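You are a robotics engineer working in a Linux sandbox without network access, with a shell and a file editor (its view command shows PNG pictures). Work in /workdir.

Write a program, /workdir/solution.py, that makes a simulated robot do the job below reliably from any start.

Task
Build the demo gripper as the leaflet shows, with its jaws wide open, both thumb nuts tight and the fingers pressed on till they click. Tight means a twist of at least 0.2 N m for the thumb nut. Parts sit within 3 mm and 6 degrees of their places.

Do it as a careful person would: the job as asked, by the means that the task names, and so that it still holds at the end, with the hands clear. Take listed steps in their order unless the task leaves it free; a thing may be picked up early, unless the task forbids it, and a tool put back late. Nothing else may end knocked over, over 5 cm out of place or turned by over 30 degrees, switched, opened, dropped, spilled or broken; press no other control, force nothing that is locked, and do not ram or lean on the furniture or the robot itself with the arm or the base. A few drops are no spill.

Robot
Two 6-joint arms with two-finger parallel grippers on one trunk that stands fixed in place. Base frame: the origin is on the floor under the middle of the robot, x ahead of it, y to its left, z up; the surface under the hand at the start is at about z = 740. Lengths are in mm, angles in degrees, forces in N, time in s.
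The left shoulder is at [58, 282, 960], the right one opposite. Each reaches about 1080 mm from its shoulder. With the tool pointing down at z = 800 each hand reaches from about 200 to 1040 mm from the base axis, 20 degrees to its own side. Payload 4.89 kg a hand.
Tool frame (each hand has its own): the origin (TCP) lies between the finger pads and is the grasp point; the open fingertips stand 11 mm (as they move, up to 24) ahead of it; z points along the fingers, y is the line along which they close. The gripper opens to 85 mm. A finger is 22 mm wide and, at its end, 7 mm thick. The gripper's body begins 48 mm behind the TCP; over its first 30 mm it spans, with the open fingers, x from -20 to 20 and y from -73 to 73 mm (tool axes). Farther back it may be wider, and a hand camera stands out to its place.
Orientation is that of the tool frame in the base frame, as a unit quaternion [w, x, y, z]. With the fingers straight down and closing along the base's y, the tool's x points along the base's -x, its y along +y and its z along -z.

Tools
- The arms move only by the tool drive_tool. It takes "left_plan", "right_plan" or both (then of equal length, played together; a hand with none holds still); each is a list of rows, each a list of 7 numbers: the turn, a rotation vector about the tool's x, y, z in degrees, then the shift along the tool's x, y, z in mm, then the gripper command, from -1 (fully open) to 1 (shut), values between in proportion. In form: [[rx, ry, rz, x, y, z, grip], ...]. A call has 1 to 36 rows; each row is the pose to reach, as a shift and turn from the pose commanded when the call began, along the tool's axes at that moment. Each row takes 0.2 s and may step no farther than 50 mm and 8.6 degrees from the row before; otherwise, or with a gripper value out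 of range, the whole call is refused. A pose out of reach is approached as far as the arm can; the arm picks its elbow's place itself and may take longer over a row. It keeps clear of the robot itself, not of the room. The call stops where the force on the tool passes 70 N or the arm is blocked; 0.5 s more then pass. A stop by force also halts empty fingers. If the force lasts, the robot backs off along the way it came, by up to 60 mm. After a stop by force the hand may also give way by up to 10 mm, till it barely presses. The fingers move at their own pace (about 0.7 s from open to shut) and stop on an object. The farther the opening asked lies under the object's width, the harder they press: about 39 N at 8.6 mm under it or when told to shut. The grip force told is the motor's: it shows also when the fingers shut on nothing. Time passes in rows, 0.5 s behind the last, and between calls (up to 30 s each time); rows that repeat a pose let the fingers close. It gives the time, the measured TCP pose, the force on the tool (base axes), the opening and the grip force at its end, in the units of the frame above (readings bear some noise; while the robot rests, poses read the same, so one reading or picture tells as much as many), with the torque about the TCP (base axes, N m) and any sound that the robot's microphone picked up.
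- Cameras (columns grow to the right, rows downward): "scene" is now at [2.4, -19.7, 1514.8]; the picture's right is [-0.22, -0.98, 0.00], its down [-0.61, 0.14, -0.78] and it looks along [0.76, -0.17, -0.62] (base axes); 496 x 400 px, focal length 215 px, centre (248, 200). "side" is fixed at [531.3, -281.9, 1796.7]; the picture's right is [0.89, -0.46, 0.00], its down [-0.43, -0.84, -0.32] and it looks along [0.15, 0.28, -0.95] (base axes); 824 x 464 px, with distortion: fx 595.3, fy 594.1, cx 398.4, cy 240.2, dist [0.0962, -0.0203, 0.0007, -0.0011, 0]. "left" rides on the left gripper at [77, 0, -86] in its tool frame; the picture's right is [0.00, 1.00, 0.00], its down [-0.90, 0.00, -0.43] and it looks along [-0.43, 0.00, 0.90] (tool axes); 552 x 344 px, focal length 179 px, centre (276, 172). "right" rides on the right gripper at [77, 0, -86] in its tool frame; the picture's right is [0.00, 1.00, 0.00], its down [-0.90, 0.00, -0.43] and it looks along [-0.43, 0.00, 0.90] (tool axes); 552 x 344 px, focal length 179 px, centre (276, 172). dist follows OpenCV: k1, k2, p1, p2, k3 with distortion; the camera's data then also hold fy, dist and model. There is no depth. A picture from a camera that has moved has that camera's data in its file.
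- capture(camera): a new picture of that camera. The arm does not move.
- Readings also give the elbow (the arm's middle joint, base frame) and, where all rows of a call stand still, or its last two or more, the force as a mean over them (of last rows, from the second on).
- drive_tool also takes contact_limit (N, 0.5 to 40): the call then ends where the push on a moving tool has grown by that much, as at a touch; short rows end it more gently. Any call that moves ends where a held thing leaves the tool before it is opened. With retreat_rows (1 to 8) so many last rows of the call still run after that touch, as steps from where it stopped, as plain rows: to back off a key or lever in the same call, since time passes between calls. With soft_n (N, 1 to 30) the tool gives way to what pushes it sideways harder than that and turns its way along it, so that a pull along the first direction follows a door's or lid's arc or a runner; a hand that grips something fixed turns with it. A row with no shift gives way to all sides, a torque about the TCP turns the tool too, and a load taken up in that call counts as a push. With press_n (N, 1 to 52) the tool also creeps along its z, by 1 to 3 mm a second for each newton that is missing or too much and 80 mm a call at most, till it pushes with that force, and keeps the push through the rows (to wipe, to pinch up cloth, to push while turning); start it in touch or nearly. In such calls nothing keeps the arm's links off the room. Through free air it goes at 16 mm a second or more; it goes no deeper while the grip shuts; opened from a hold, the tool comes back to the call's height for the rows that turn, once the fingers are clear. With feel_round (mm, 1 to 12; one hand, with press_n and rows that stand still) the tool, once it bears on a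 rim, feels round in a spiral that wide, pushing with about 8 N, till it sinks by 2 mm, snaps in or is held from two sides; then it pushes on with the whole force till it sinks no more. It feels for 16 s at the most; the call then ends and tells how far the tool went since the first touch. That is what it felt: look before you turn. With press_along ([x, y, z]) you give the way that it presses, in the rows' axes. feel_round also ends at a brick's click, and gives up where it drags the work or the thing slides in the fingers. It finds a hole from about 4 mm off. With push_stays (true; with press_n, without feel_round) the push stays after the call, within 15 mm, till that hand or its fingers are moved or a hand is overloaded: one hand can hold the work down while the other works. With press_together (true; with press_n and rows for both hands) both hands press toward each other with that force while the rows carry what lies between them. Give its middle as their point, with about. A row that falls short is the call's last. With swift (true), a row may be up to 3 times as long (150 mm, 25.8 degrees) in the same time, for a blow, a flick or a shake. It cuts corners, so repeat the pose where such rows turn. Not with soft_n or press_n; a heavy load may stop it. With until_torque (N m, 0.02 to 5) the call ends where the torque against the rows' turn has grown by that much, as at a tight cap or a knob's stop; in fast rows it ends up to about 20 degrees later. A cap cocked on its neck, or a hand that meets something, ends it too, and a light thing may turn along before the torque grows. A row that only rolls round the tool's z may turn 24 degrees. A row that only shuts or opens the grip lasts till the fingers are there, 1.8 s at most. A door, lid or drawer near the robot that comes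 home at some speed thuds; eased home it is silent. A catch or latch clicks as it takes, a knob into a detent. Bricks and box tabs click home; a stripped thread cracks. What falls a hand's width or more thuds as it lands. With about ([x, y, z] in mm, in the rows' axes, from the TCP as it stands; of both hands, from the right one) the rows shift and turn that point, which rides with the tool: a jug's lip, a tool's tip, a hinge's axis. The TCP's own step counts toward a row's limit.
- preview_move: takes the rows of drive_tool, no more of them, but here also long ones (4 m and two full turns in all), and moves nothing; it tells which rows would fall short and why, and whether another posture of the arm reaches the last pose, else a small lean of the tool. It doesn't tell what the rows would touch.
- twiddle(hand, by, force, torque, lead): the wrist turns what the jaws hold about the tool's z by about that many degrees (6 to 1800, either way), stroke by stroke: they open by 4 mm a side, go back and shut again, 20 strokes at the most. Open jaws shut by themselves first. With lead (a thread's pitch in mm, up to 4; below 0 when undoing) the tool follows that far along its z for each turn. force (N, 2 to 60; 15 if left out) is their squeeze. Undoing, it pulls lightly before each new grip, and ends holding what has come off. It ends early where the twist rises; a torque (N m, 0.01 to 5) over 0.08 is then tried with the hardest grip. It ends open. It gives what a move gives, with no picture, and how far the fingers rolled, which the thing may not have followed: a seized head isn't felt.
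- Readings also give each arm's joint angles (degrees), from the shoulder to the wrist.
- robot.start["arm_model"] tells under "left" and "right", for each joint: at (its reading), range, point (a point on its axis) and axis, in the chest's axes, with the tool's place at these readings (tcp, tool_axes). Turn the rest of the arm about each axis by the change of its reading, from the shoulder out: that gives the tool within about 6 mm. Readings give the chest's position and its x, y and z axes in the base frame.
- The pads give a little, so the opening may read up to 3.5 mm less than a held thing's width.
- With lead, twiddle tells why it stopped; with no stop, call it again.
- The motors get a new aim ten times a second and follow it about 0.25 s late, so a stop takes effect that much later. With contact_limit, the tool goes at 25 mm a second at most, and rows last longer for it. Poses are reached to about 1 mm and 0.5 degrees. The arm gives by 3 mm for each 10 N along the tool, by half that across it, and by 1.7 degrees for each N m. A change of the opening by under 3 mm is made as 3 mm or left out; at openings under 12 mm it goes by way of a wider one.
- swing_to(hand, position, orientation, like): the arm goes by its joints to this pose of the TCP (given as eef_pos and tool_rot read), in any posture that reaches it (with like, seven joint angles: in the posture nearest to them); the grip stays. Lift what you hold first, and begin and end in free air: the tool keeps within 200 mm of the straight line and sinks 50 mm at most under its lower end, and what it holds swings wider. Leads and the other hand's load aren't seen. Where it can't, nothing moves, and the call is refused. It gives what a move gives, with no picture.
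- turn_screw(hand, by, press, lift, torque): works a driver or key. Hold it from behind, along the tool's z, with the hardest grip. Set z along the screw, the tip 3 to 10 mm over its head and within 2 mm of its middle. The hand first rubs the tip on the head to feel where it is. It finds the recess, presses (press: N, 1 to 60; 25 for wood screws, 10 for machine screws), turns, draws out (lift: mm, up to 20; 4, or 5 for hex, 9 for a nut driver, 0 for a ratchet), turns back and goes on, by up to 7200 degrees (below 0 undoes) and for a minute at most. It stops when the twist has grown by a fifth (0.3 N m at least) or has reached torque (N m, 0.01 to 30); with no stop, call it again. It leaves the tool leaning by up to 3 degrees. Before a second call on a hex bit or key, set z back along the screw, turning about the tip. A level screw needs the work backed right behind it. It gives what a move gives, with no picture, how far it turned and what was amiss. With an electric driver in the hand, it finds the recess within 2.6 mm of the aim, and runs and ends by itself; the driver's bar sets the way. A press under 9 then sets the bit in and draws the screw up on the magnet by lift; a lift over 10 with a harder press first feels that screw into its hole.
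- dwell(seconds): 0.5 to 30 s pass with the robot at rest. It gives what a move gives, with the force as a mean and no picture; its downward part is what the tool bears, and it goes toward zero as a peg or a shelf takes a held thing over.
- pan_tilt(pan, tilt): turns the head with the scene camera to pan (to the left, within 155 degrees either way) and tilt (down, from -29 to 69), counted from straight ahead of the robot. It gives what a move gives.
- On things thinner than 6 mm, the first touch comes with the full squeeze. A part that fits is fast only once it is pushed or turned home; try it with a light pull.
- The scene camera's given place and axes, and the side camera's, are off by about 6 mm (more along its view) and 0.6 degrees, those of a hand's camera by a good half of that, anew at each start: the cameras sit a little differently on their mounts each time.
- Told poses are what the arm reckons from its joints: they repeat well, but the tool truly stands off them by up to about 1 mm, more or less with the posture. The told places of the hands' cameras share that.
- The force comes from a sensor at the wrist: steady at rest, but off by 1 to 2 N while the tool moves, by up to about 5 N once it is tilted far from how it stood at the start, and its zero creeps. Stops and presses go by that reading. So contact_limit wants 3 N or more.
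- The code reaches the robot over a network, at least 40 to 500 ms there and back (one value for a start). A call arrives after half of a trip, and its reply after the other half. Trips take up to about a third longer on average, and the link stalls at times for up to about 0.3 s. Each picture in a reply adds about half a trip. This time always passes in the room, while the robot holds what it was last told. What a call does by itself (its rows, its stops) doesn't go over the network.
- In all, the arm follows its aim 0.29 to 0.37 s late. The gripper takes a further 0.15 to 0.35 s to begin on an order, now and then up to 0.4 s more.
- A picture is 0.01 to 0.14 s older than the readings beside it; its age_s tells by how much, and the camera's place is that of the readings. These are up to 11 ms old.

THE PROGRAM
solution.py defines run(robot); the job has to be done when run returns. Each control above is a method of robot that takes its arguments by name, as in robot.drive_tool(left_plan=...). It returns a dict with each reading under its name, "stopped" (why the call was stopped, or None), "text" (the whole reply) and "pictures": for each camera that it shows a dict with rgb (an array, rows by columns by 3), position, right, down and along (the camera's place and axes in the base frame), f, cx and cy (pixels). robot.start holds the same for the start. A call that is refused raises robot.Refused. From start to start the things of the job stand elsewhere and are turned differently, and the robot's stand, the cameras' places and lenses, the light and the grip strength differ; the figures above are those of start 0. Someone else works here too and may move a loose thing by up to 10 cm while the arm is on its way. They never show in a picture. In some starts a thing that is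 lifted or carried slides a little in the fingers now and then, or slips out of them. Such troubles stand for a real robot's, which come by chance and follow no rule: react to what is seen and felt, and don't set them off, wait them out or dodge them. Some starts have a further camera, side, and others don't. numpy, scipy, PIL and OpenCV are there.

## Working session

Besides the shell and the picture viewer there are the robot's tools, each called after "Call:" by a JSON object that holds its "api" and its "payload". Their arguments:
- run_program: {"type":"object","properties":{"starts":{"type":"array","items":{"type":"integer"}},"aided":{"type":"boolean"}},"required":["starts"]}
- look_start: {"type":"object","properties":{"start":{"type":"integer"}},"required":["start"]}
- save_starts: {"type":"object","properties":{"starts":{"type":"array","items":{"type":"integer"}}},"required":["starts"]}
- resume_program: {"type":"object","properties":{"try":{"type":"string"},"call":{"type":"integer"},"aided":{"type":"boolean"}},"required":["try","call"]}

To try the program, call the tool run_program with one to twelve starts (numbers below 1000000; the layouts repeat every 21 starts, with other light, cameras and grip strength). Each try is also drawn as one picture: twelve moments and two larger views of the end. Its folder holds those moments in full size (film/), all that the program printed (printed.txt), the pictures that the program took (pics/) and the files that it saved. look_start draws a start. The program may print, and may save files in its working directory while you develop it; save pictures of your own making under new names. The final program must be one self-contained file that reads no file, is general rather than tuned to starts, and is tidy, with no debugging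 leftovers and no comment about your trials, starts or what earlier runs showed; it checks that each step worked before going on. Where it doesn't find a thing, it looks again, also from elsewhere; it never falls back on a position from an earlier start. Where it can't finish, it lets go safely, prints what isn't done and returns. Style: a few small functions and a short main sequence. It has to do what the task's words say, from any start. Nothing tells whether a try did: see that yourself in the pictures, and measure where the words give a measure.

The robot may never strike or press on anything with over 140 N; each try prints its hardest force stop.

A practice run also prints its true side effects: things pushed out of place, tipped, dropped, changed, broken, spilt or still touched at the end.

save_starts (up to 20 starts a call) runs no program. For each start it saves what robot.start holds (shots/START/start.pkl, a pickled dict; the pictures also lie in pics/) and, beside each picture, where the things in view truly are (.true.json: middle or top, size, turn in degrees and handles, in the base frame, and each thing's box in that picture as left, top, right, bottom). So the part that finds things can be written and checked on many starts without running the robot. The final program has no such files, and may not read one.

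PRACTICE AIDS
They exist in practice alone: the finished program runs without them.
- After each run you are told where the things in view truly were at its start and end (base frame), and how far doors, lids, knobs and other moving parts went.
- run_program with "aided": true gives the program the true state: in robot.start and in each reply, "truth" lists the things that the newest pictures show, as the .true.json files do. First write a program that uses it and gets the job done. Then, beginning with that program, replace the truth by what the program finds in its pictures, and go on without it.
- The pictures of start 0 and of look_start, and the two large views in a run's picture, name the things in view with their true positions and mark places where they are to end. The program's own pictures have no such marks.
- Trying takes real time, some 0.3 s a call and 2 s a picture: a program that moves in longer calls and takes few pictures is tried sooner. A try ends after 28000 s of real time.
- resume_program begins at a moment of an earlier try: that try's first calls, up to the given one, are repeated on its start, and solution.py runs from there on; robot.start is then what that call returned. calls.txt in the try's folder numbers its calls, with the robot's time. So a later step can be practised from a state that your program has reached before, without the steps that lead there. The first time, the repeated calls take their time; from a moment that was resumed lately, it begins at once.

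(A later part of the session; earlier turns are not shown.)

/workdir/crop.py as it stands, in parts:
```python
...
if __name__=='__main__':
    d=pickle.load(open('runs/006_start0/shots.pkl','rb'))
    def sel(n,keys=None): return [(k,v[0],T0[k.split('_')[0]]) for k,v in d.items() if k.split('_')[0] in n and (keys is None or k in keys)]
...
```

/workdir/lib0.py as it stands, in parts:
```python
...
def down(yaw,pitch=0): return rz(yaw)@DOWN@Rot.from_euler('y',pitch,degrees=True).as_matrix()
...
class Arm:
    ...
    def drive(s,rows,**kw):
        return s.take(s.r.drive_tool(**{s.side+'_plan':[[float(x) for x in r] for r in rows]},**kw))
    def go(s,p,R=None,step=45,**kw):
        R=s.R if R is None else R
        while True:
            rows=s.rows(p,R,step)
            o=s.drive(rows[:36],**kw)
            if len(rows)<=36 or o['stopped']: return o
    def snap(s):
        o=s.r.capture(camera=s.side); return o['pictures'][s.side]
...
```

```bash
cd /workdir; cat > vis.py <<'E'
import cv2
import numpy as np
from scipy.spatial.transform import Rotation

def unit(v):
    v = np.asarray(v, float)
    return v / np.linalg.norm(v, axis=-1, keepdims=True)

def pose(at=(0, 0, 0), yaw=0.0, pitch=0.0, roll=0.0):
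    T = np.eye(4)
    T[:3, :3] = Rotation.from_euler('ZYX', [yaw, pitch, roll], degrees=True).as_matrix()
    T[:3, 3] = at
    return T

def nudge(d):
    T = np.eye(4)
    T[:3, :3] = Rotation.from_rotvec(d[3:], degrees=True).as_matrix()
    T[:3, 3] = d[:3]
    return T

inv = np.linalg.inv
def apply(T, points):
    return np.asarray(points, float) @ T[:3, :3].T + T[:3, 3]
def yaw_of(T):
    return np.degrees(np.arctan2(T[1, 0], T[0, 0]))

MOUNT = pose((76.7, 0, -86.3), 90, 0, -25.5)

def rect(x0, x1, y0, y1):
    return np.array([(x0, y0), (x1, y0), (x1, y1), (x0, y1)], float)
def circle(r, x=0.0, y=0.0, n=32):
    a = np.arange(n) * 2 * np.pi / n
    return np.c_[x + r * np.cos(a), y + r * np.sin(a)]

class Prism:
    def __init__(self, low, z0, z1, high=None, hole=False, edges='lus'):
        high = low if high is None else high
        n = len(low)
        a, b = np.c_[low, np.full(n, z0)], np.c_[high, np.full(n, z1)]
        a2, b2 = np.roll(a, -1, 0), np.roll(b, -1, 0)
        sides = unit(np.cross(b2 - a, b - a2))
        self.normals = np.vstack([sides, (0, 0, -1), (0, 0, 1)])
        self.offsets = np.r_[(sides * a).sum(1), -z0, z1]
        self.hole = hole
        self.corners = np.vstack([a, b])
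        none = np.zeros((n, 3))
        rims = {'l': (a, a2, none, none), 'u': (b, b2, none, none),
                's': (a, b, sides, np.roll(sides, 1, 0)) if n > 12 else (a, b, none, none)}
        self.edges = [np.vstack(x) for x in zip(*(rims[k] for k in edges))] if edges else None
    def holds(self, points):
        return (points @ self.normals.T < self.offsets).all(-1)
    def hides(self, points, eye):
        h0 = points @ self.normals.T - self.offsets + 0.12
        h1 = eye @ self.normals.T - self.offsets + 0.12
        t = h0 / np.where(h0 == h1, 1e-9, h0 - h1)
        enter = np.where(h0 > 0, np.where(h1 > 0, 2, t), 0).max(1)
        leave = np.where((h0 <= 0) & (h1 > 0), t, 1).min(1)
        return enter < leave

class Shape:
    def __init__(self, prisms, step=1.5, like=None):
        self.solids = [p for p in prisms if not p.hole]
        pr = [p for p in prisms if p.edges]
        a, b, n1, n2 = (np.vstack(x) for x in zip(*(p.edges for p in pr)))
        owner = np.concatenate([np.full(len(p.edges[0]), i) for i, p in enumerate(pr)])
        if like is None:
            count = np.maximum(1, np.round(np.linalg.norm(b - a, axis=1) / step)).astype(int)
            k = np.repeat(np.arange(len(a)), count)
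            t = np.concatenate([(np.arange(c) + 0.5) / c for c in count])
            P, D = a[k] + (b - a)[k] * t[:, None], unit(b - a)[k]
            u = unit(np.cross(D, (0.31, 0.53, 0.79)))
            ang = (np.arange(36) * np.pi / 18)[None, :, None]
            ring = P[:, None] + 0.2 * (np.cos(ang) * u[:, None] + np.sin(ang) * np.cross(D, u)[:, None])
            keep = np.ones(len(P), bool)
            full = np.any([s.holds(ring) for s in self.solids], 0).mean(1)
            for i, p in enumerate(pr):
                m = owner[k] == i
                if not p.hole:
                    own = p.holds(ring[m]).mean(1)
                    keep[m] = (full[m] < own + 0.02) | ((abs(full[m] - 0.5) > 0.04) & (full[m] < 0.9))
            self.k, self.t = k[keep], t[keep]
        else:
            self.k, self.t = like.k, like.t
        k = self.k
        self.points, self.along = a[k] + (b - a)[k] * self.t[:, None], unit(b - a)[k]
        self.n1, self.n2 = n1[k], n2[k]
        self.owner = owner[k]
        self.corners = np.vstack([s.corners for s in self.solids])
    def hides(self, points, eye):
        return np.any([s.hides(points, eye) for s in self.solids], 0)
    def seen_from(self, eye):
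        to = eye - self.points
        i = np.flatnonzero((self.n1 * to).sum(1) * (self.n2 * to).sum(1) <= 0)
        return i[~self.hides(self.points[i], eye)]

class View:
    def __init__(self, pic, side):
        self.side, self.f, self.centre = side, pic['f'], np.array([pic['cx'], pic['cy']]) - 0.5
        told = np.eye(4)
        told[:3, :3] = Rotation.from_matrix(np.c_[pic['right'], pic['down'], pic['along']]).as_matrix()
        told[:3, 3] = pic['position']
        self.tool = told @ inv(MOUNT)
        self.rgb = np.asarray(pic['rgb'], np.float32)
        soft = cv2.GaussianBlur(self.rgb, (0, 0), 0.6)
        self.gx, self.gy = (cv2.Scharr(soft, -1, *d, scale=1 / 32) for d in ((1, 0), (0, 1)))
        self.level = cv2.GaussianBlur(self.rgb.mean(2), (0, 0), 3) + 25
    def pixels(self, in_camera):
        return self.centre + self.f * in_camera[..., :2] / np.maximum(in_camera[..., 2:], 1)
    def sample(self, image, uv, how=cv2.INTER_LINEAR):
        uv = uv.astype(np.float32)
        return cv2.remap(image, uv[..., 0], uv[..., 1], how, borderMode=cv2.BORDER_REPLICATE)
    def edge_near(self, uv, normal, reach):
        s = np.arange(-reach - 0.5, reach + 0.51, 0.5)
        line = uv[:, None] + s[None, :, None] * normal[:, None]
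        tangent = normal[:, None, ::-1] * (1, -1)
        g = sum(self.sample(self.gx, line + k * tangent, cv2.INTER_CUBIC) * normal[:, None, :1]
                + self.sample(self.gy, line + k * tangent, cv2.INTER_CUBIC) * normal[:, None, 1:] for k in (-0.8, 0, 0.8)) / 3
        g = np.sqrt((g ** 2).mean(2)) / self.sample(self.level, uv[:, None])
        peak = (g[:, 1:-1] >= g[:, :-2]) & (g[:, 1:-1] > g[:, 2:])
        worth = peak * np.sqrt(g[:, 1:-1]) * np.exp(-0.5 * (s[1:-1] / (0.7 * reach)) ** 2)
        j, i = worth.argmax(1) + 1, np.arange(len(uv))
        a, b, c = g[i, j - 1], g[i, j], g[i, j + 1]
        offset = s[j] + 0.25 * (a - c) / np.minimum(a - 2 * b + c, -1e-9)
        strength = np.where(worth.max(1) > 0, np.clip((b - 0.012) / 0.04, 0, 1), 0)
        return np.where(strength > 0, offset, 0), strength
E
cat > shapes0.py <<'E'
from vis import *
def box(x0,x1,y0,y1,z0,z1,**k): return Prism(rect(x0,x1,y0,y1),z0,z1,**k)
def cyl(r,z0,z1,x=0,y=0,r1=None,**k): return Prism(circle(r,x,y),z0,z1,circle(r1 or r,x,y),**k)
def body(p):
    S=[box(-p['bx'],p['bx'],-p['by'],p['by'],0,p['bt']),
       box(-p['L'],p['L'],-p['W'],p['W'],p['z0'],p['fl']),
       box(-p['px'],p['px'],-p['py'],p['py'],p['fl'],p['pz']),
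       cyl(p['pr'],p['pz'],p['pt'])]
    for s in (1,-1):
        def b(x0,x1,y0,y1,z0,z1): return box(*sorted((s*x0,s*x1)),*sorted((s*y0,s*y1)),z0,z1)
        S+=[b(-p['L'],p['L'],p['wi'],p['W'],p['fl'],p['wz']), b(p['ei'],p['L'],-p['wi'],p['wi'],p['fl'],p['ez']),
            b(-p['kx'],p['kx'],p['W'],p['ko'],p['kz0'],p['kz']), cyl(p['sr'],p['kz'],p['st'],0,s*p['sy'])]
    return S
BODY=dict(bx=75,by=50,bt=5,L=64,W=27,z0=14,fl=48,px=16,py=14,pz=49,pr=3,pt=61,wi=23,wz=53,ei=59,ez=62,kx=9,ko=45,kz0=14,kz=62,sr=3,st=79,sy=36)
def cover(p):
    S=[box(-p['L'],p['L'],-p['W'],p['W'],0,p['t']),cyl(p['kr'],p['t'],p['kz'])]
    for s in (1,-1):
        def b(x0,x1,y0,y1,z0,z1,**k): return box(*sorted((s*x0,s*x1)),*sorted((s*y0,s*y1)),z0,z1,**k)
        S+=[b(-p['ex'],p['ex'],p['W'],p['eo'],0,p['t']),b(p['s0'],p['s1'],-p['sw'],p['sw'],0,p['t'],hole=True,edges='u'),cyl(p['hr'],0,p['t'],0,s*p['hy'],hole=True,edges='u')]
    return S
COVER=dict(L=64,W=27,t=4,kr=10,kz=20,ex=9,eo=45,s0=20,s1=54,sw=6.5,hr=3.5,hy=36)
def rack(p):
    h=p['h'];a=p['pw'];c=p['cut']
    S=[box(-p['x0'],p['x1'],p['y0'],p['yr'],0,h),box(-p['x0'],p['hx'],p['yr'],p['y1'],0,h)]
    post=np.array([(-a,-a),(a,-a),(a,a-c),(a-c,a),(-a,a)])
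    S+=[Prism(post,h,p['pz'],edges='ls'),Prism(post,p['pz'],37,post*(a-p['ch'])/a,edges='lu')]
    for i in range(7):
        x=p['t0']+i*p['pitch']
        S.append(Prism(np.array([(x-p['tb'],p['yr']),(x+p['tb'],p['yr']),(x+p['tt'],p['yt']),(x-p['tt'],p['yt'])]),0,h,edges='u'))
    return S
RACK=dict(x0=9,x1=59,y0=-23,yr=-14.5,h=14,hx=9,y1=9,pw=5.5,cut=3,pz=36,ch=1,t0=14,pitch=6.283,tb=2.3,tt=0.7,yt=-10)
def octo(x0,x1,y,c): return np.array([(x0+c,-y),(x1-c,-y),(x1,-y+c),(x1,y-c),(x1-c,y),(x0+c,y),(x0,y-c),(x0,-y+c)])
def finger(p):
    lo=octo(-p['xb'],p['xf'],p['w'],p['c']); hi=octo(p['xt'],p['xf2'],p['w2'],p['c'])
    return [Prism(lo,0,p['z1']),Prism(lo,p['z1'],p['z2'],hi),box(p['xf']-1,p['xp'],-p['pw'],p['pw'],p['p0'],p['p1'])]
FINGER=dict(xb=11,xf=11,w=11,c=1.5,xt=2,xf2=11,w2=9,z1=20,z2=62,xp=14,pw=8,p0=34,p1=60)
def gear(p):
    S=[cyl(p['rr'],0,p['h'],edges='u'),cyl(p['rb'],0,p['h'],hole=True,edges='u')]
    t=np.array([(p['rr']-0.3,-p['tb']),(p['rt'],-p['tt']),(p['rt'],p['tt']),(p['rr']-0.3,p['tb'])])
    for i in range(12): S.append(Prism(t@pose(yaw=30*i)[:2,:2].T,0,p['h'],edges='u'))
    return S
GEAR=dict(rr=9.5,rb=6.3,h=10,rt=14,tb=1.5,tt=0.4)
def nut(p): return [cyl(p['r'],p['z0'],p['h']),cyl(p['rb'],0,p['h'],hole=True,edges='u')]
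NUT=dict(r=12.3,z0=3,h=15,rb=3.3)
def bush(p): return [cyl(p['R'],0,p['t'],edges='u'),cyl(p['r'],p['t'],p['h']),cyl(p['rb'],0,12,hole=True,edges='u')]
BUSH=dict(R=9,t=2,r=6,h=11.5,rb=3.3)
E
cat > meas.py <<'E'
from shapes0 import *
import pickle
from scipy.optimize import least_squares
np.set_printoptions(precision=2,suppress=True,linewidth=160)
def fingermask(uv): return (uv[:,1]>192)&((abs(abs(uv[:,0]-276)-85)<30)|(uv[:,1]>235))
def measure(objs,mount,free_mount,iters,poseerr=True):
    # objs: list of dict(fn,p,free,T,dof,views)
    for reach in iters:
        obs=[]
        for o in objs:
            o['S']=Shape(o['fn'](o['p']))
            for v in o['views']:
                C=inv(v.tool@getattr(v,'err',np.eye(4))@mount)@o['T']; i=o['S'].seen_from(inv(C)[:3,3])
                uv=v.pixels(apply(C,o['S'].points[i])); d=v.pixels(apply(C,o['S'].points[i]+0.1*o['S'].along[i]))-uv
                ok=~fingermask(uv)&(uv>3).all(1)&(uv<(548,340)).all(1)&(np.linalg.norm(d,axis=1)>0.02)
                i,uv,n=i[ok],uv[ok],unit(d[ok])[:,::-1]*(1,-1)
                off,w=v.edge_near(uv,n,reach); obs.append((o,v,i,uv+off[:,None]*n,n,w))
        def unpack(x):
            m=mount@nudge(x[:6]) if free_mount else mount; k=6; out={}
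            for o in objs:
                d=np.zeros(6); d[o['dof']]=x[k:k+len(o['dof'])]; k+=len(o['dof'])
                p=dict(o['p'])
                for n in o['free']: p[n]+=x[k]; k+=1
                out[id(o)]=(o['T']@nudge(d),p)
            return m,out
        def res(x):
            m,out=unpack(x); pts={}
            for o in objs:
                T,p=out[id(o)]; pts[id(o)]=apply(T,(Shape(o['fn'](p),like=o['S']) if o['free'] else o['S']).points)
            return np.concatenate([((v.pixels(apply(inv(v.tool@getattr(v,'err',np.eye(4))@m),pts[id(o)][i]))-t)*n).sum(1) for o,v,i,t,n,w in obs])
        W=np.concatenate([o[5] for o in obs]); N=6+sum(len(o['dof'])+len(o['free']) for o in objs)
        r0=res(np.zeros(N)); J=np.stack([(res(np.eye(N)[k]*0.01)-r0)/0.01 for k in range(N)],1); x=np.zeros(N)
        for _ in range(8):
            r=r0+J@x; w=W/(1+(r/(0.15*reach+0.15))**2)
            x=-np.linalg.solve(J.T@(J*w[:,None])+0.5*np.eye(N),J.T@(w*r0))
        mount,out=unpack(x)
        for o in objs: o['T'],o['p']=out[id(o)]
    print('median |r|',np.median(abs(r[W>0.3])),'mount',(mount[:3,3]-MOUNT[:3,3]),Rotation.from_matrix((inv(MOUNT)@mount)[:3,:3]).as_rotvec(degrees=True))
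    for o in objs: print(o['fn'].__name__,o['T'][:3,3],round(yaw_of(o['T']),2),{k:round(float(v),2) for k,v in o['p'].items() if k in o['free']})
    return mount
def overlay(items,out,cols,hw,hh,sc,gamma=0.75):
    ims=[]
    for v,mount,things in items:
        C0=inv(v.tool@mount); S,T=things[0]; u0,v0=v.pixels(apply(C0@T,(S.corners.min(0)+S.corners.max(0))/2))
        M=np.array([[-sc,0,sc*(u0+hw)],[0,-sc,sc*(v0+hh)]])
        im=cv2.warpAffine((255*(v.rgb[...,::-1]/255)**gamma).astype(np.uint8),M,(int(2*hw*sc),int(2*hh*sc)),flags=cv2.INTER_CUBIC)
        for S,T in things:
            C=C0@T; i=S.seen_from(inv(C)[:3,3])
            for u in v.pixels(apply(C,S.points[i]))@M[:,:2].T+M[:,2]: cv2.circle(im,(int(u[0]*16),int(u[1]*16)),16,(0,255,0),-1,cv2.LINE_AA,4)
        ims.append(im)
    while len(ims)%cols: ims.append(np.zeros_like(ims[0]))
    cv2.imwrite(out,np.vstack([np.hstack(ims[i:i+cols]) for i in range(0,len(ims),cols)]))
D=pickle.load(open('runs/006_start0/shots.pkl','rb'))
V={k:View(v[0],v[3]) for k,v in D.items()}
def vs(n): return [v for k,v in V.items() if k.split('_')[0]==n]
E
cat > m1.py <<'E'
from meas import *
B=dict(fn=body,p=BODY,free=[],T=pose((687,-35,740),-111),dof=[0,1,5],views=vs('body'))
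C=dict(fn=cover,p=COVER,free=[],T=pose((802,221,740),-169),dof=[0,1,5],views=vs('cover'))
m=measure([C],MOUNT,True,[10,8,6,4,3,2])
C['free']=[k for k in COVER if k not in('t',)]; C['dof']=[0,1,2,5]
m=measure([C],m,True,[4,3,2,2])
B['T']=pose((687,-35,740),-111)
overlay([(V[k],m,[(Shape(body(B['p'])),B['T'])]) for k in ['body_0_0','body_-90_0','body_0_-35','body_45_-35']],'v/a.png',2,150,110,3)
pickle.dump(m,open('mL.pkl','wb'))
E
time python3 m1.py
```

```text
median |r| 0.8622786860665277 mount [-2.95  0.94  7.66] [-0.64  0.28 -0.89]
cover [802.51 220.9  740.  ] -167.94 {}
median |r| 0.19464102940983719 mount [-5.16  1.11  3.92] [-0.04 -0.14  0.25]
cover [802.57 221.14 742.08] -169.12 {'L': 63.7, 'W': 28.81, 'kr': 9.7, 'kz': 19.18, 'ex': 9.88, 'eo': 44.71, 's0': 21.88, 's1': 55.95, 'sw': 6.71, 'hr': 3.35, 'hy': 36.94}
real	0m3.793s
user	0m3.070s
sys	0m1.139s
```

View /workdir/v/a.png

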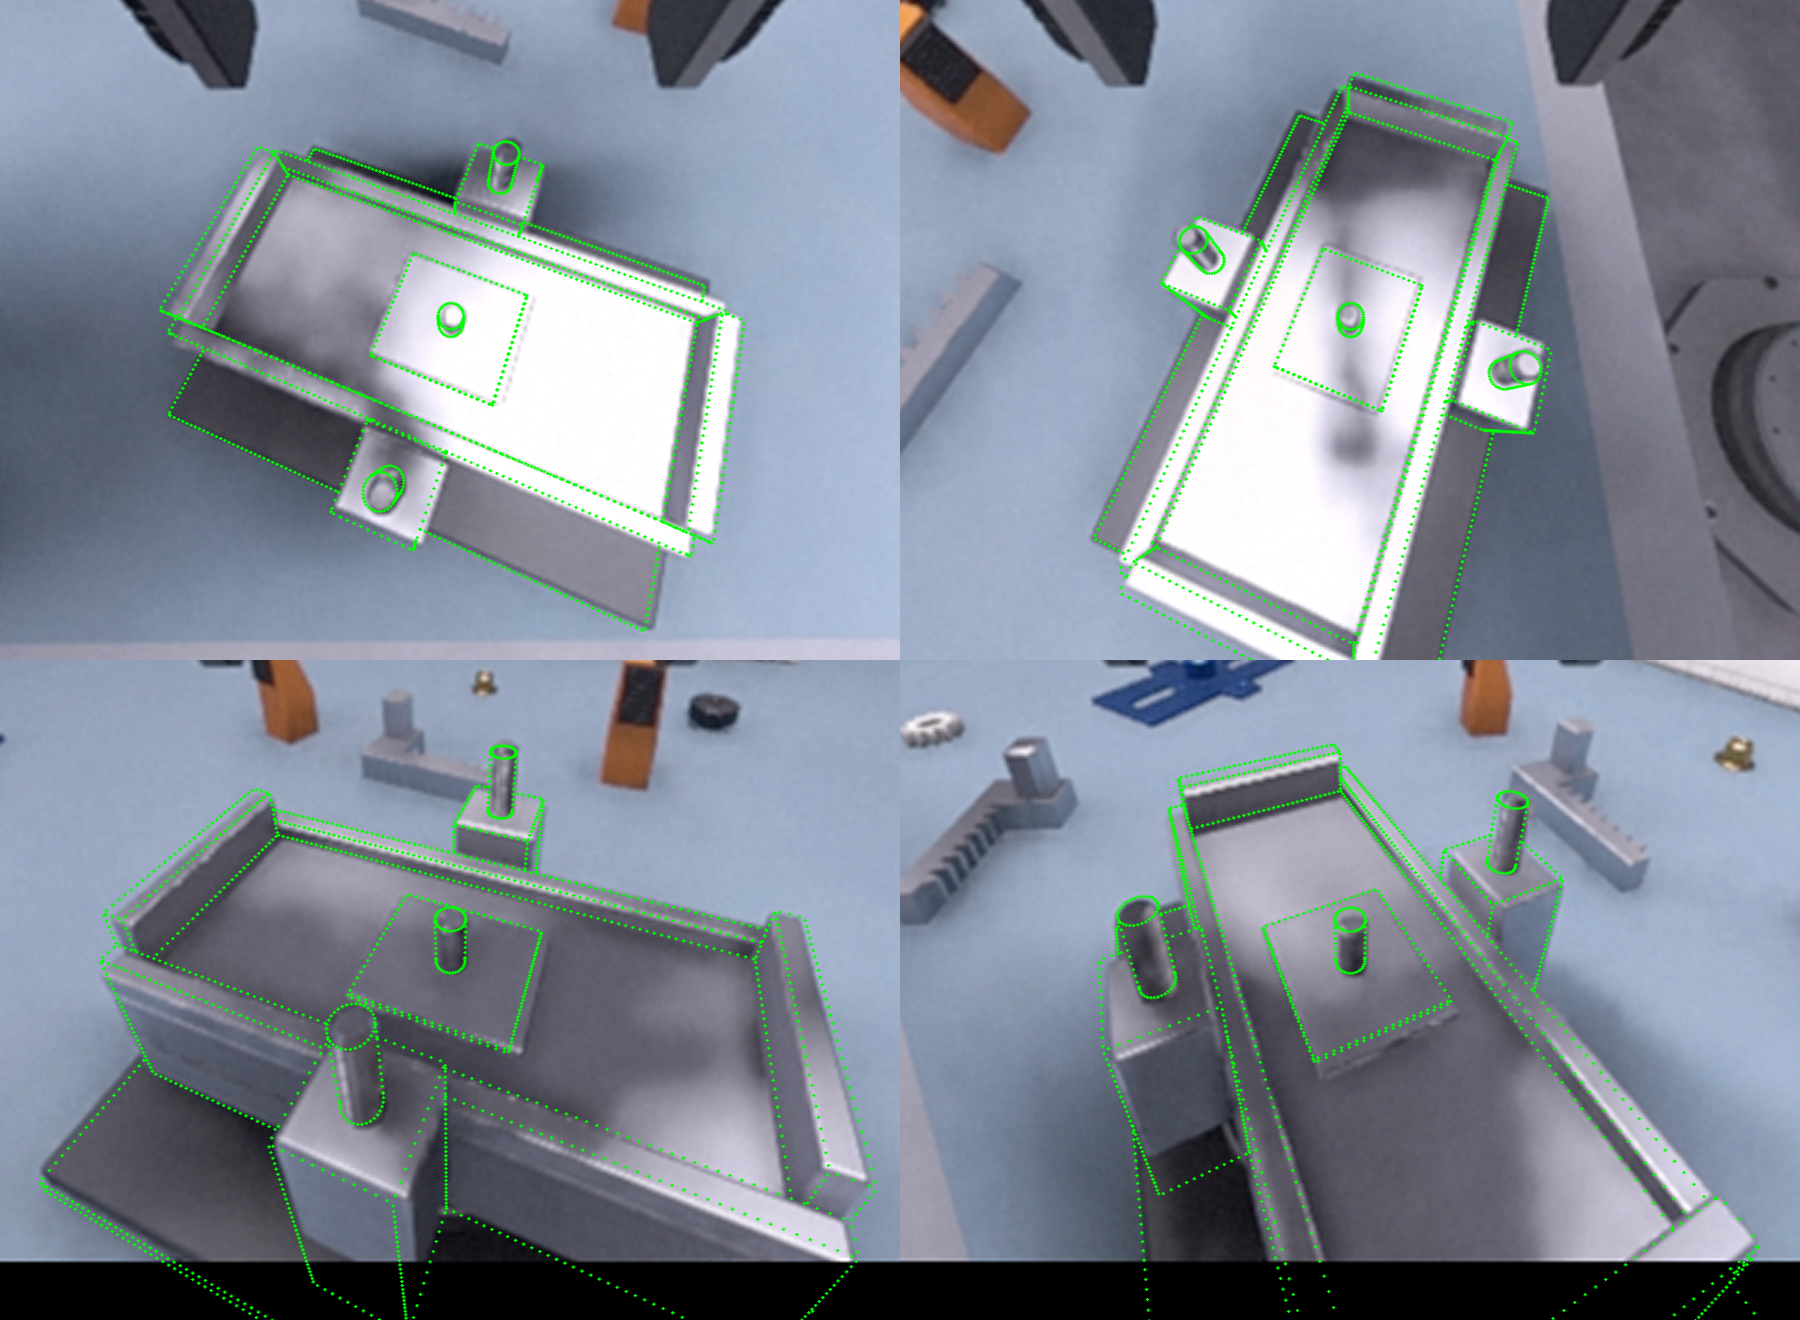

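```bash
cd /workdir; sed -i "s/b(-p\['kx'\],p\['kx'\],p\['W'\],p\['ko'\]/b(-p['kx'],p['kx'],p['ki'],p['ko']/; s/kx=9,ko=45/kx=9,ki=28,ko=46/; s/sy=36)/sy=37)/; s/px=16,py=14/px=18,py=14/; s/wi=23,wz=53,ei=59/wi=23.5,wz=53,ei=58/; s/L=64,W=27,z0/L=63.5,W=28.5,z0/; s/COVER=dict.*/COVER=dict(L=64,W=29,t=4,kr=10,kz=20,ex=10,eo=45,s0=22,s1=56,sw=6.7,hr=3.4,hy=37)/" shapes0.py
cat > m2.py <<'E'
from meas import *
m=pickle.load(open('mL.pkl','rb'))
B=dict(fn=body,p=BODY,free=[],T=pose((687,-35,740),-111),dof=[0,1,5],views=vs('body'))
C=dict(fn=cover,p=COVER,free=[],T=pose((802,221,740),-169),dof=[0,1,2,5],views=vs('cover'))
m=measure([B,C],m,True,[5,4,3])
B['free']=[k for k in BODY if k not in('st',)];B['dof']=[0,1,2,5]
C['free']=list(COVER)
m=measure([B,C],m,True,[4,3,3,2,2,2,1.5,1.5])
overlay([(V[k],m,[(Shape(body(B['p'])),B['T'])]) for k in ['body_90_0','body_-90_-35','body_0_-35','body_45_-35']],'v/a.png',2,130,105,3.5)
pickle.dump((m,B['p'],C['p']),open('mL2.pkl','wb'))
K=dict(fn=rack,p=RACK,free=[],T=pose((652,122,740),-132+180)@pose((-25,7,0)),dof=[0,1,5],views=vs('rack'))
G=dict(fn=gear,p=GEAR,free=[],T=pose((656,256,740),140),dof=[0,1,5],views=vs('gear'))
overlay([(V[k],m,[(Shape(rack(K['p'])),K['T'])]) for k in ['rack_90_0','rack_-90_-40','rack_0_-40']]+[(V[k],m,[(Shape(gear(G['p'])),G['T'])]) for k in ['gear_45_0']],'v/b.png',4,80,80,2.5)
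E
time python3 m2.py
```

```text
median |r| 0.567846265665487 mount [-6.57  1.21  2.37] [ 0.41 -0.16  0.14]
body [687.27 -35.64 740.  ] -110.51 {}
cover [802.55 221.09 742.98] -169.06 {}
median |r| 0.2721395567311228 mount [-4.54  1.15  2.23] [-0.13 -0.14  0.21]
body [687.34 -35.7  740.02] -110.5 {'bx': 75.69, 'by': 50.57, 'bt': 8.82, 'L': 64.32, 'W': 29.0, 'z0': 18.0, 'fl': 45.59, 'px': 18.64, 'py': 14.72, 'pz': 47.54, 'pr': 3.05, 'pt': 58.9, 'wi': 23.55, 'wz': 50.78, 'ei': 59.25, 'ez': 60.09, 'kx': 9.66, 'ki': 29.41, 'ko': 45.04, 'kz0': 17.22, 'kz': 60.5, 'sr': 2.95, 'sy': 37.56}
cover [802.58 221.13 740.84] -169.07 {'L': 64.82, 'W': 29.3, 't': 4.68, 'kr': 9.83, 'kz': 19.98, 'ex': 9.98, 'eo': 45.51, 's0': 22.26, 's1': 56.94, 'sw': 6.84, 'hr': 3.42, 'hy': 37.61}
real	0m10.999s
user	0m11.314s
sys	0m1.049s
```

View /workdir/v/a.png

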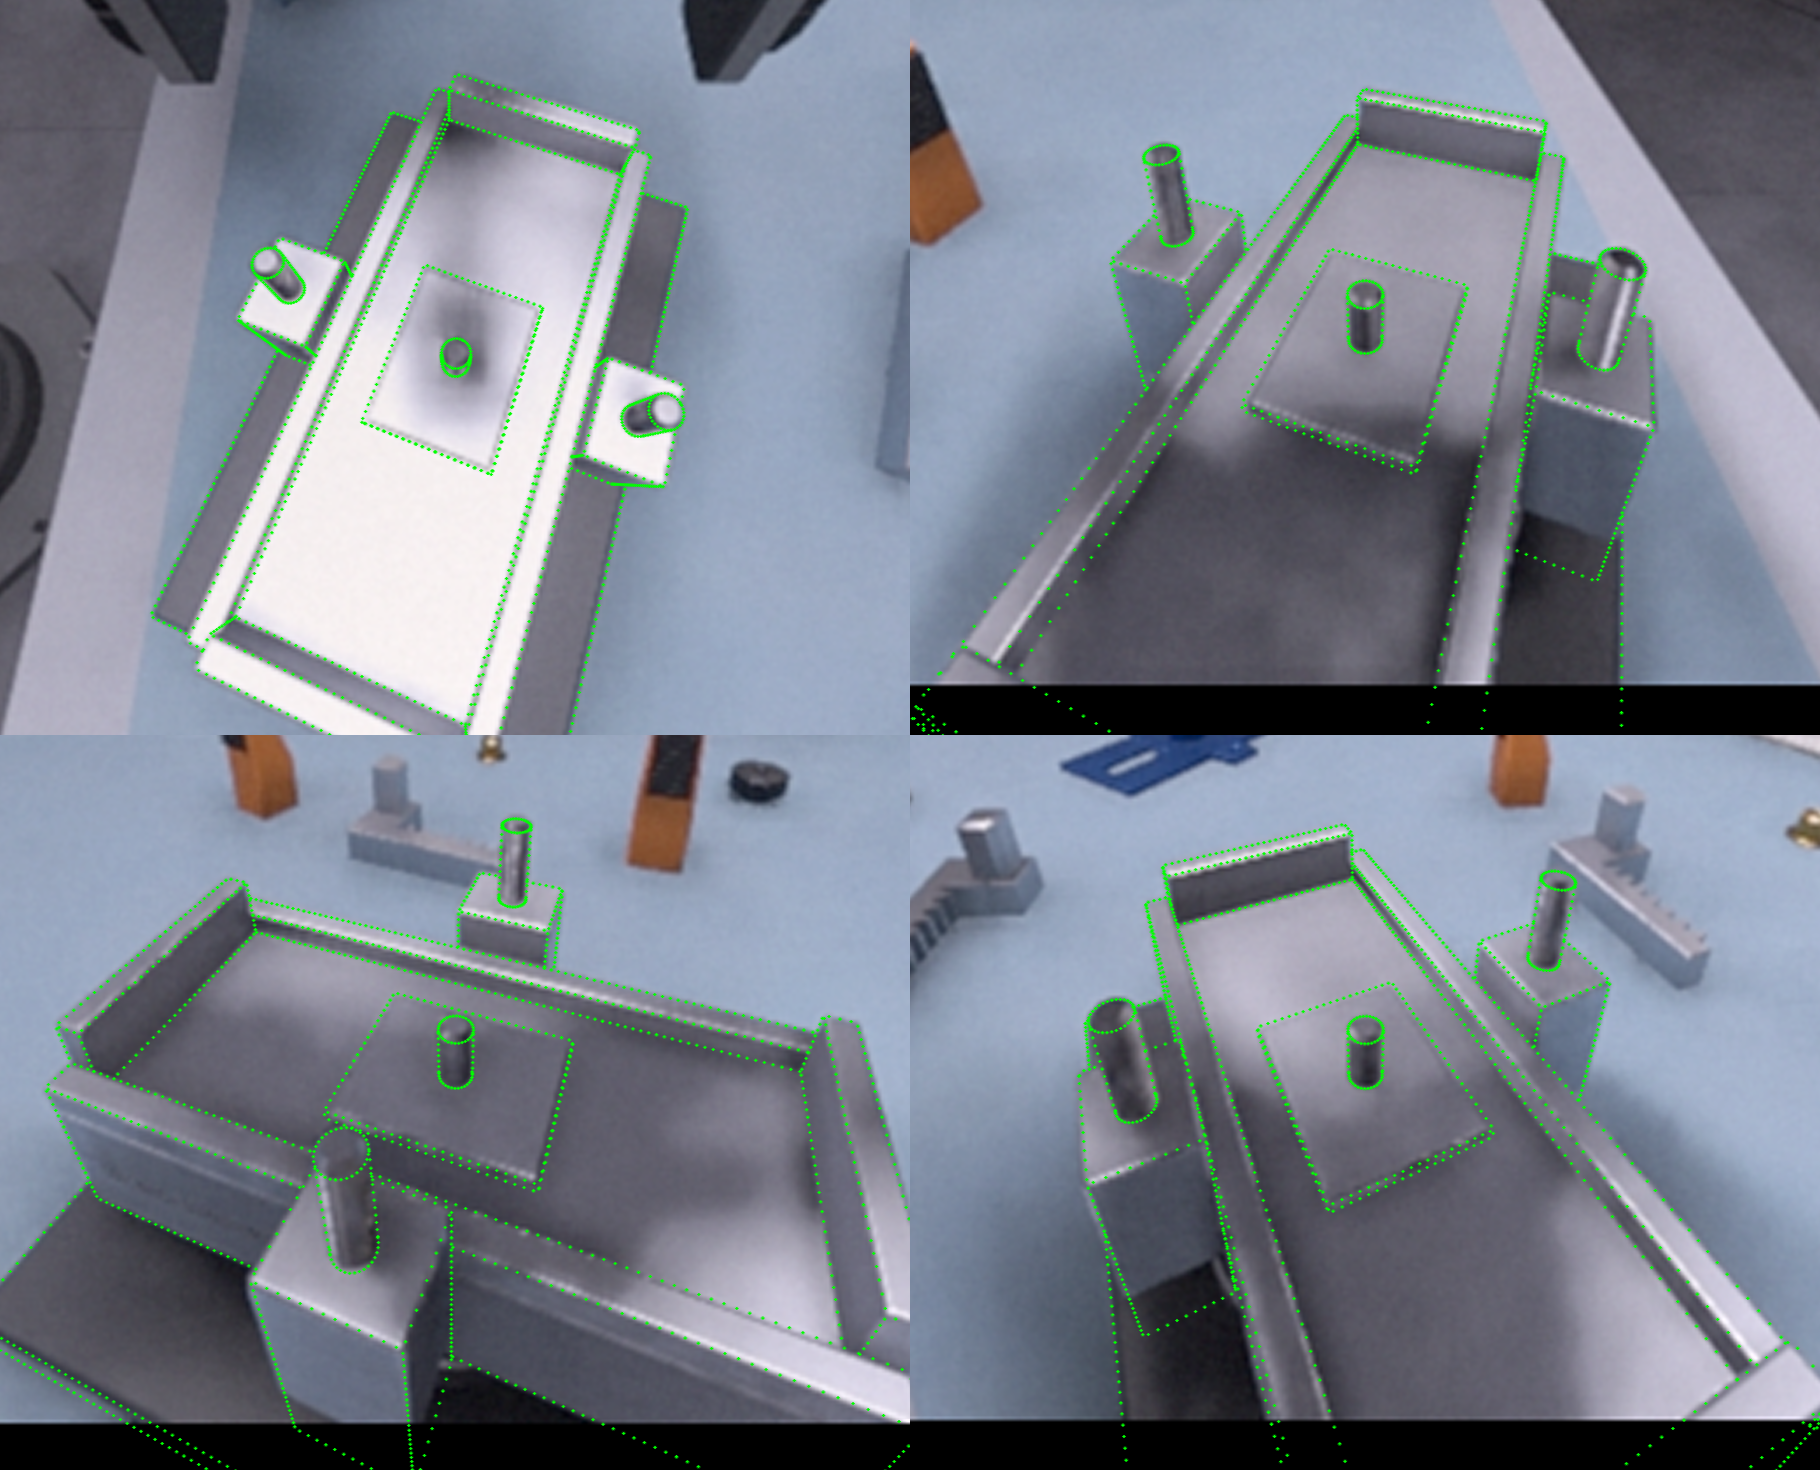

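View /workdir/v/b.png

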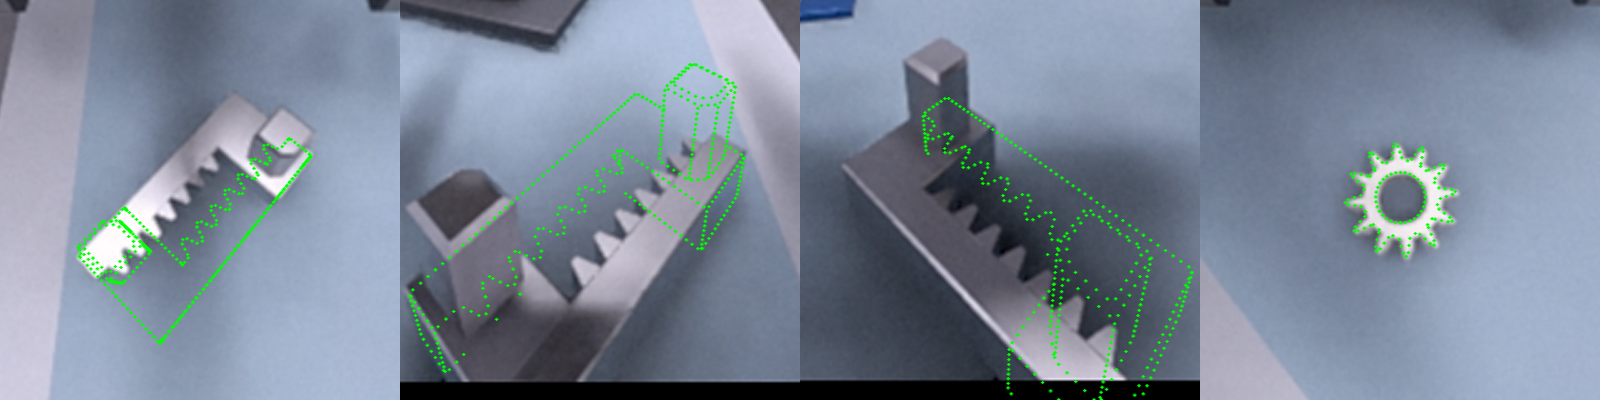

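```bash
cd /workdir; cat > m3.py <<'E'
from meas import *
m,bp,cp=pickle.load(open('mL2.pkl','rb'))
bp={k:v*0.99 for k,v in bp.items()}; cp={k:v*0.99 for k,v in cp.items()}
bp.update(bx=75,by=50,st=79,kz0=26); cp.update(L=64,eo=45,kz=20)
B=dict(fn=body,p=bp,free=[],T=pose((687.3,-35.7,741),-110.5),dof=[0,1,2,5],views=vs('body'))
C=dict(fn=cover,p=cp,free=[],T=pose((802.5,221.1,741),-169),dof=[0,1,2,5],views=vs('cover'))
m=measure([B,C],m,True,[3,2,2])
B['free']=[k for k in BODY if k not in('st','bx','by')]
C['free']=[k for k in COVER if k not in('L','eo','kz')]
m=measure([B,C],m,True,[3,2,2,2,1.5,1.5,1.5])
K=dict(fn=rack,p=RACK,free=[],T=pose((652,122,741),-132)@pose((-25,7,0)),dof=[0,1,5],views=vs('rack'))
G=dict(fn=gear,p=GEAR,free=[],T=pose((656,256,741),140),dof=[0,1,5],views=vs('gear'))
measure([K,G],m,False,[4,3,2])
K['free']=[k for k in RACK if k not in('pitch',)]; K['dof']=[0,1,2,5]
G['free']=[k for k in GEAR if k not in('h',)]; G['dof']=[0,1,2,5]
measure([K,G],m,False,[4,3,3,2,2,2,1.5,1.5,1.5])
overlay([(V[k],m,[(Shape(rack(K['p'])),K['T'])]) for k in ['rack_90_0','rack_-90_-40','rack_0_-40','rack_90_-40','rack_135_-40']]+[(V[k],m,[(Shape(gear(G['p'])),G['T'])]) for k in ['gear_45_-40']],'v/b.png',3,75,75,4)
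pickle.dump((m,B['p'],C['p'],K['p'],G['p']),open('mL3.pkl','wb'))
N=dict(fn=nut,p=NUT,free=[],T=pose((756,-340,740),0),dof=[0,1],views=vs('nut'))
F=dict(fn=finger,p=FINGER,free=[],T=pose((827,-120,740),160)@pose((-1.5,0,0)),dof=[0,1,5],views=vs('finger'))
U=dict(fn=bush,p=BUSH,free=[],T=pose((933,-61,740),0),dof=[0,1],views=vs('bush'))
mr=measure([N,F,U],MOUNT,True,[10,8,6,4,3,2])
N['free']=['r','z0','rb'];F['free']=[k for k in FINGER if k not in('w','z2','xb')];U['free']=['t','r','h','rb']
for o in (N,F,U): o['dof'].append(2)
mr=measure([N,F,U],mr,True,[4,3,3,2,2,2,1.5,1.5])
overlay([(V[k],mr,[(Shape(finger(F['p'])),F['T'])]) for k in ['finger_90_-40','finger_-90_-40','finger_0_-40','finger_-135_0']]+[(V['nut_0_-40'],mr,[(Shape(nut(N['p'])),N['T'])]),(V['bush_20_-30'],mr,[(Shape(bush(U['p'])),U['T'])])],'v/a.png',6,40,62,4)
pickle.dump((mr,N['p'],F['p'],U['p']),open('mR3.pkl','wb'))
E
time python3 m3.py
```

```text
median |r| 0.2889097037143911 mount [-4.85  1.11  3.28] [-0.11 -0.13  0.2 ]
body [687.34 -35.7  740.79] -110.47 {}
cover [802.58 221.12 741.28] -169.06 {}
median |r| 0.27211412119576134 mount [-4.86  1.13  3.4 ] [-0.11 -0.14  0.2 ]
body [687.34 -35.69 739.98] -110.49 {'bt': 9.55, 'L': 63.6, 'W': 28.68, 'z0': 18.76, 'fl': 46.04, 'px': 18.42, 'py': 14.55, 'pz': 47.98, 'pr': 3.01, 'pt': 59.15, 'wi': 23.26, 'wz': 51.13, 'ei': 58.57, 'ez': 60.41, 'kx': 9.62, 'ki': 29.15, 'ko': 44.51, 'kz0': 27.97, 'kz': 60.65, 'sr': 2.92, 'sy': 37.12}
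cover [802.58 221.13 741.26] -169.06 {'W': 28.93, 't': 4.71, 'kr': 9.73, 'ex': 9.84, 's0': 21.99, 's1': 56.24, 'sw': 6.75, 'hr': 3.37, 'hy': 37.14}
median |r| 0.5515421996385279 mount [-4.86  1.13  3.4 ] [-0.11 -0.14  0.2 ]
rack [674.05 135.53 741.  ] -132.09 {}
gear [656.2  255.59 741.  ] 139.95 {}
median |r| 0.27984644185257856 mount [-4.86  1.13  3.4 ] [-0.11 -0.14  0.2 ]
rack [674.14 135.57 741.19] -132.22 {'x0': 8.78, 'x1': 59.07, 'y0': -22.73, 'yr': -14.52, 'h': 14.91, 'hx': 8.93, 'y1': 8.86, 'pw': 5.94, 'cut': 3.04, 'pz': 35.18, 'ch': 1.07, 't0': 14.47, 'tb': 2.42, 'tt': 0.73, 'yt': -10.02}
gear [656.35 255.6  740.23] 139.83 {'rr': 9.91, 'rb': 6.22, 'rt': 13.99, 'tb': 1.61, 'tt': 0.57}
median |r| 0.4050435484414144 mount [-2.17  5.01 -2.08] [ 0.51 -0.1   0.12]
nut [ 755.34 -339.27  740.  ] 0.0 {}
finger [ 828.7  -120.59  740.  ] 159.94 {}
bush [931.62 -59.5  740.  ] 0.0 {}
median |r| 0.23931258873244682 mount [-0.98  4.85 -2.57] [ 0.15 -0.03  0.13]
nut [ 755.49 -339.72  738.17] 0.0 {'r': 13.13, 'z0': 6.93, 'rb': 3.63}
finger [ 828.69 -120.62  739.1 ] 160.05 {'xf': 11.17, 'c': 1.57, 'xt': 2.04, 'xf2': 11.28, 'w2': 8.99, 'z1': 23.74, 'xp': 14.02, 'pw': 7.71, 'p0': 34.44, 'p1': 60.46}
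bush [932.51 -60.86 738.73] 0.0 {'t': 1.65, 'r': 5.95, 'h': 11.01, 'rb': 3.18}
real	0m14.054s
user	0m16.011s
sys	0m1.036s
```

View /workdir/v/a.png

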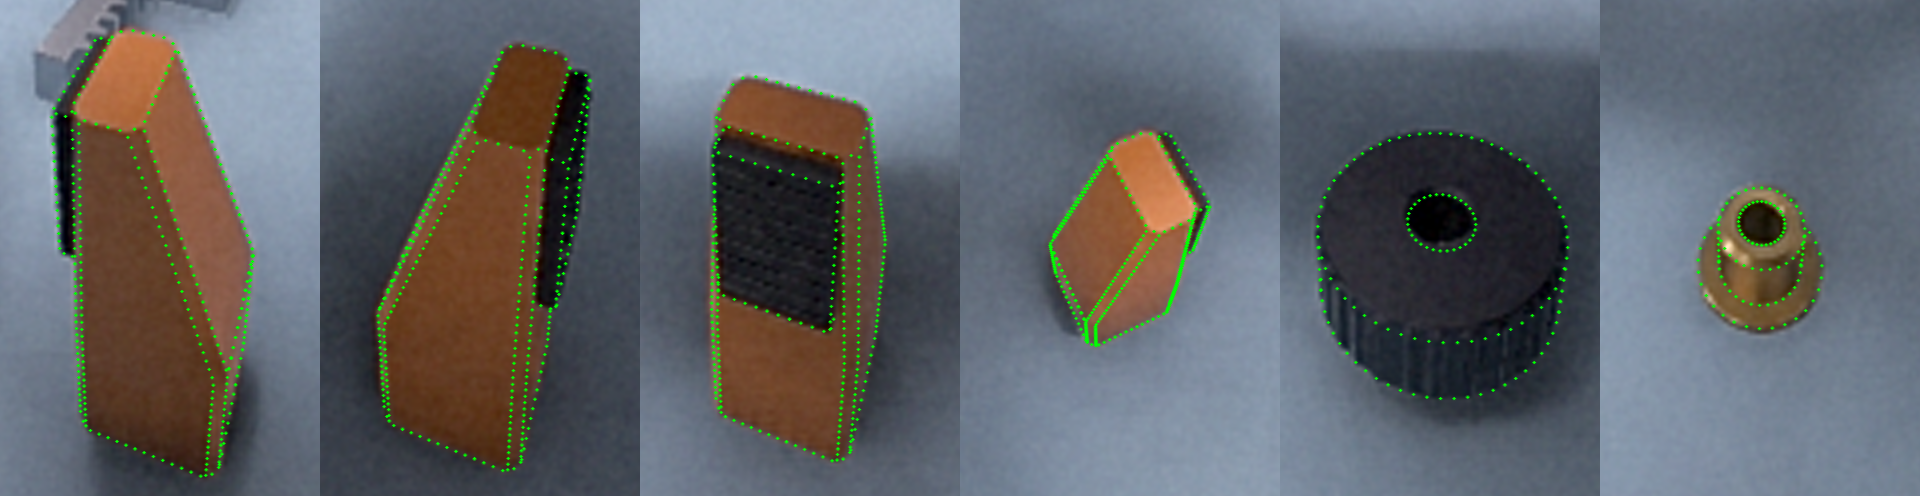

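View /workdir/v/b.png

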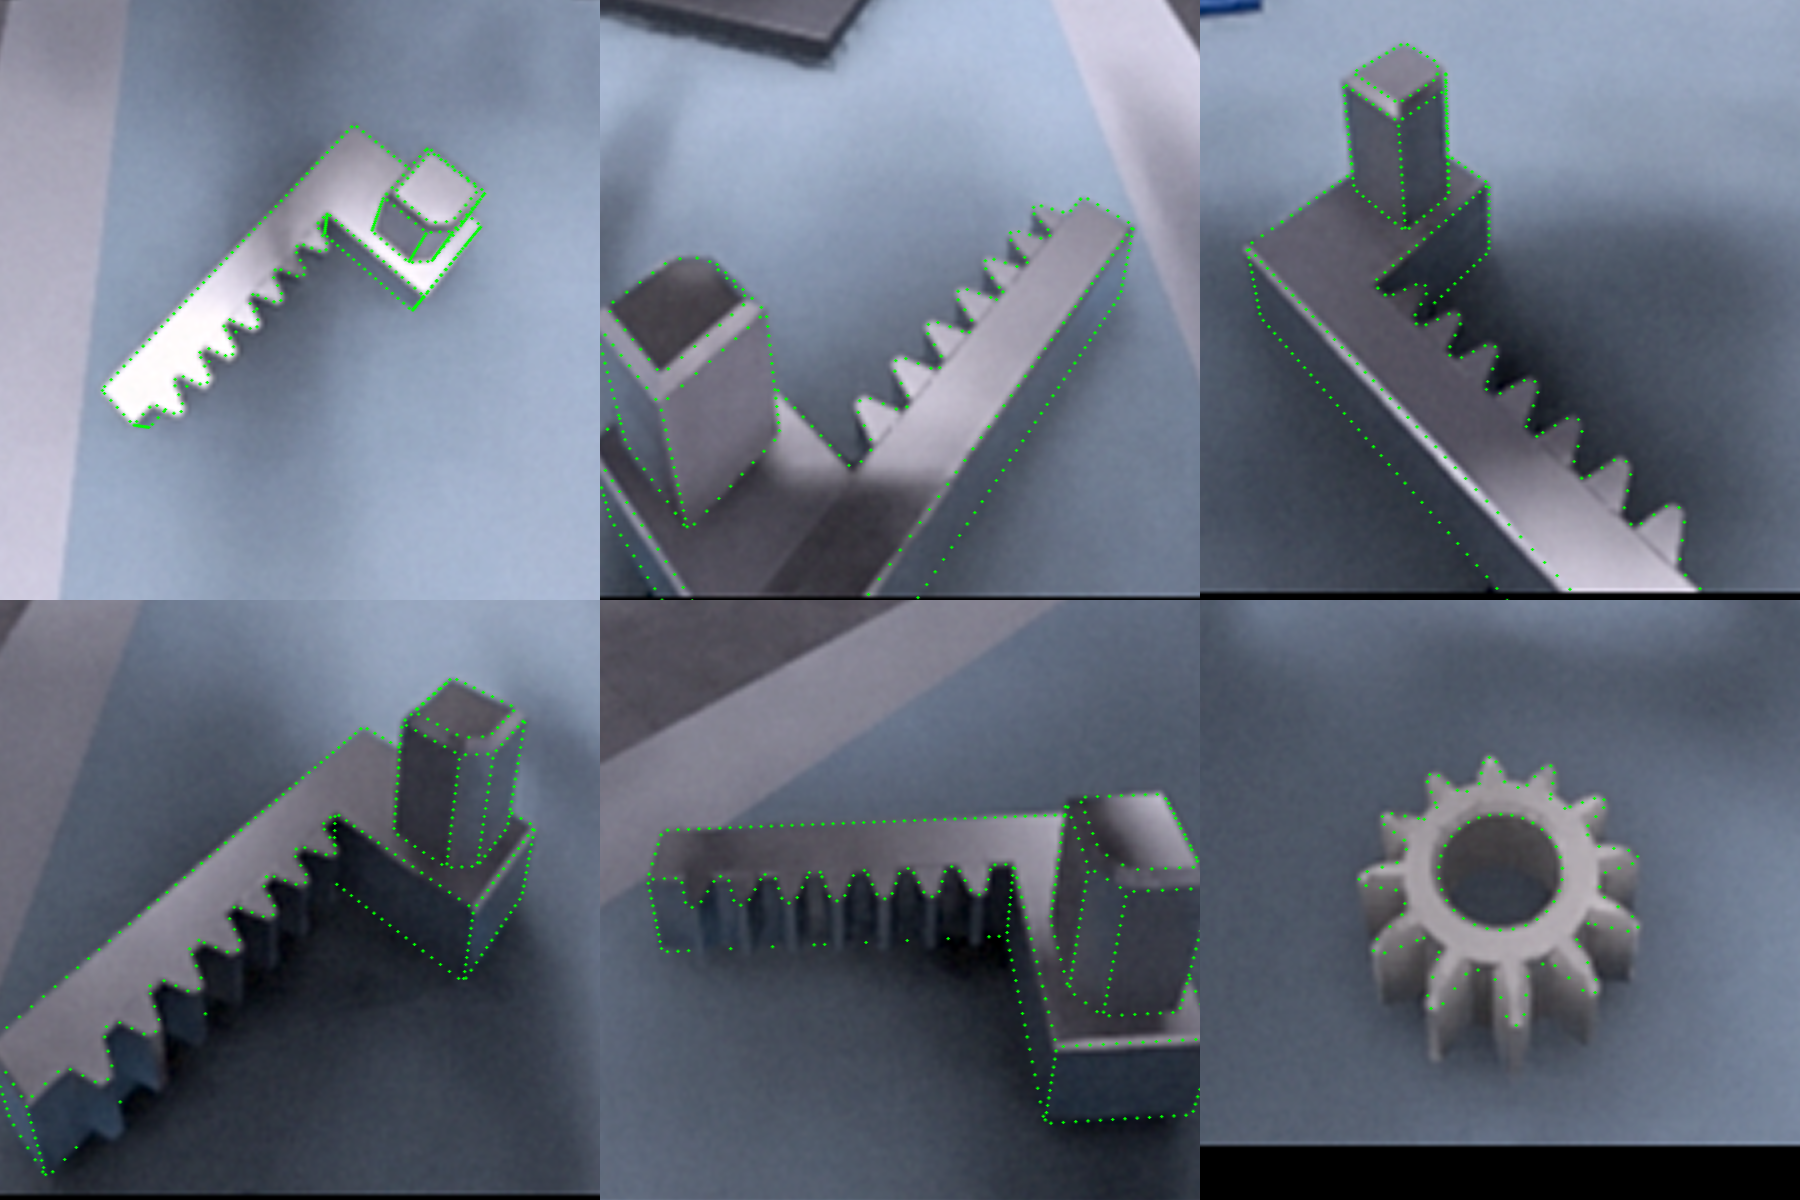

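```bash
cd /workdir; cat > ex4.py <<'E'
def run(robot):
    L=Arm(robot,'left'); Rr=Arm(robot,'right')
    shots={}
    L.go([700,120,960],down(0))
    Rr.go([680,-110,1000],down(90,-45))
    for w in (85,60,40,28,20,12,0):
        L.grip=1-2*w/85
        o=L.drive([[0,0,0,0,0,0,L.grip]]*6)
        print(w,o['left_grip_width'],o['left_grasp_force'],o['time'])
        shots[f'own_{w}']=(L.snap(),L.p,L.R,'left',o['left_grip_width'])
        if w in (85,28): shots[f'a_{w}']=(Rr.snap(),L.p,L.R,'right',o['left_grip_width'])
    L.go([700,80,960],down(-90))
    for w in (12,40,85):
        L.grip=1-2*w/85
        o=L.drive([[0,0,0,0,0,0,L.grip]])
        print(w,o['left_grip_width'],o['left_grasp_force'],o['time'])
        shots[f'b_{w}']=(Rr.snap(),L.p,L.R,'right',o['left_grip_width'])
    # small moves
    for d in (0.2,0.2,0.5,-0.5,1,-2):
        a=L.snap()['position']; L.drive([[0,0,0,d,0,0,L.grip]]); b=L.snap()['position']; print(d,b-a)
    pickle.dump(shots,open('shots.pkl','wb'))
E
cat lib0.py ex4.py > solution.py
```

```text
(no output)
```

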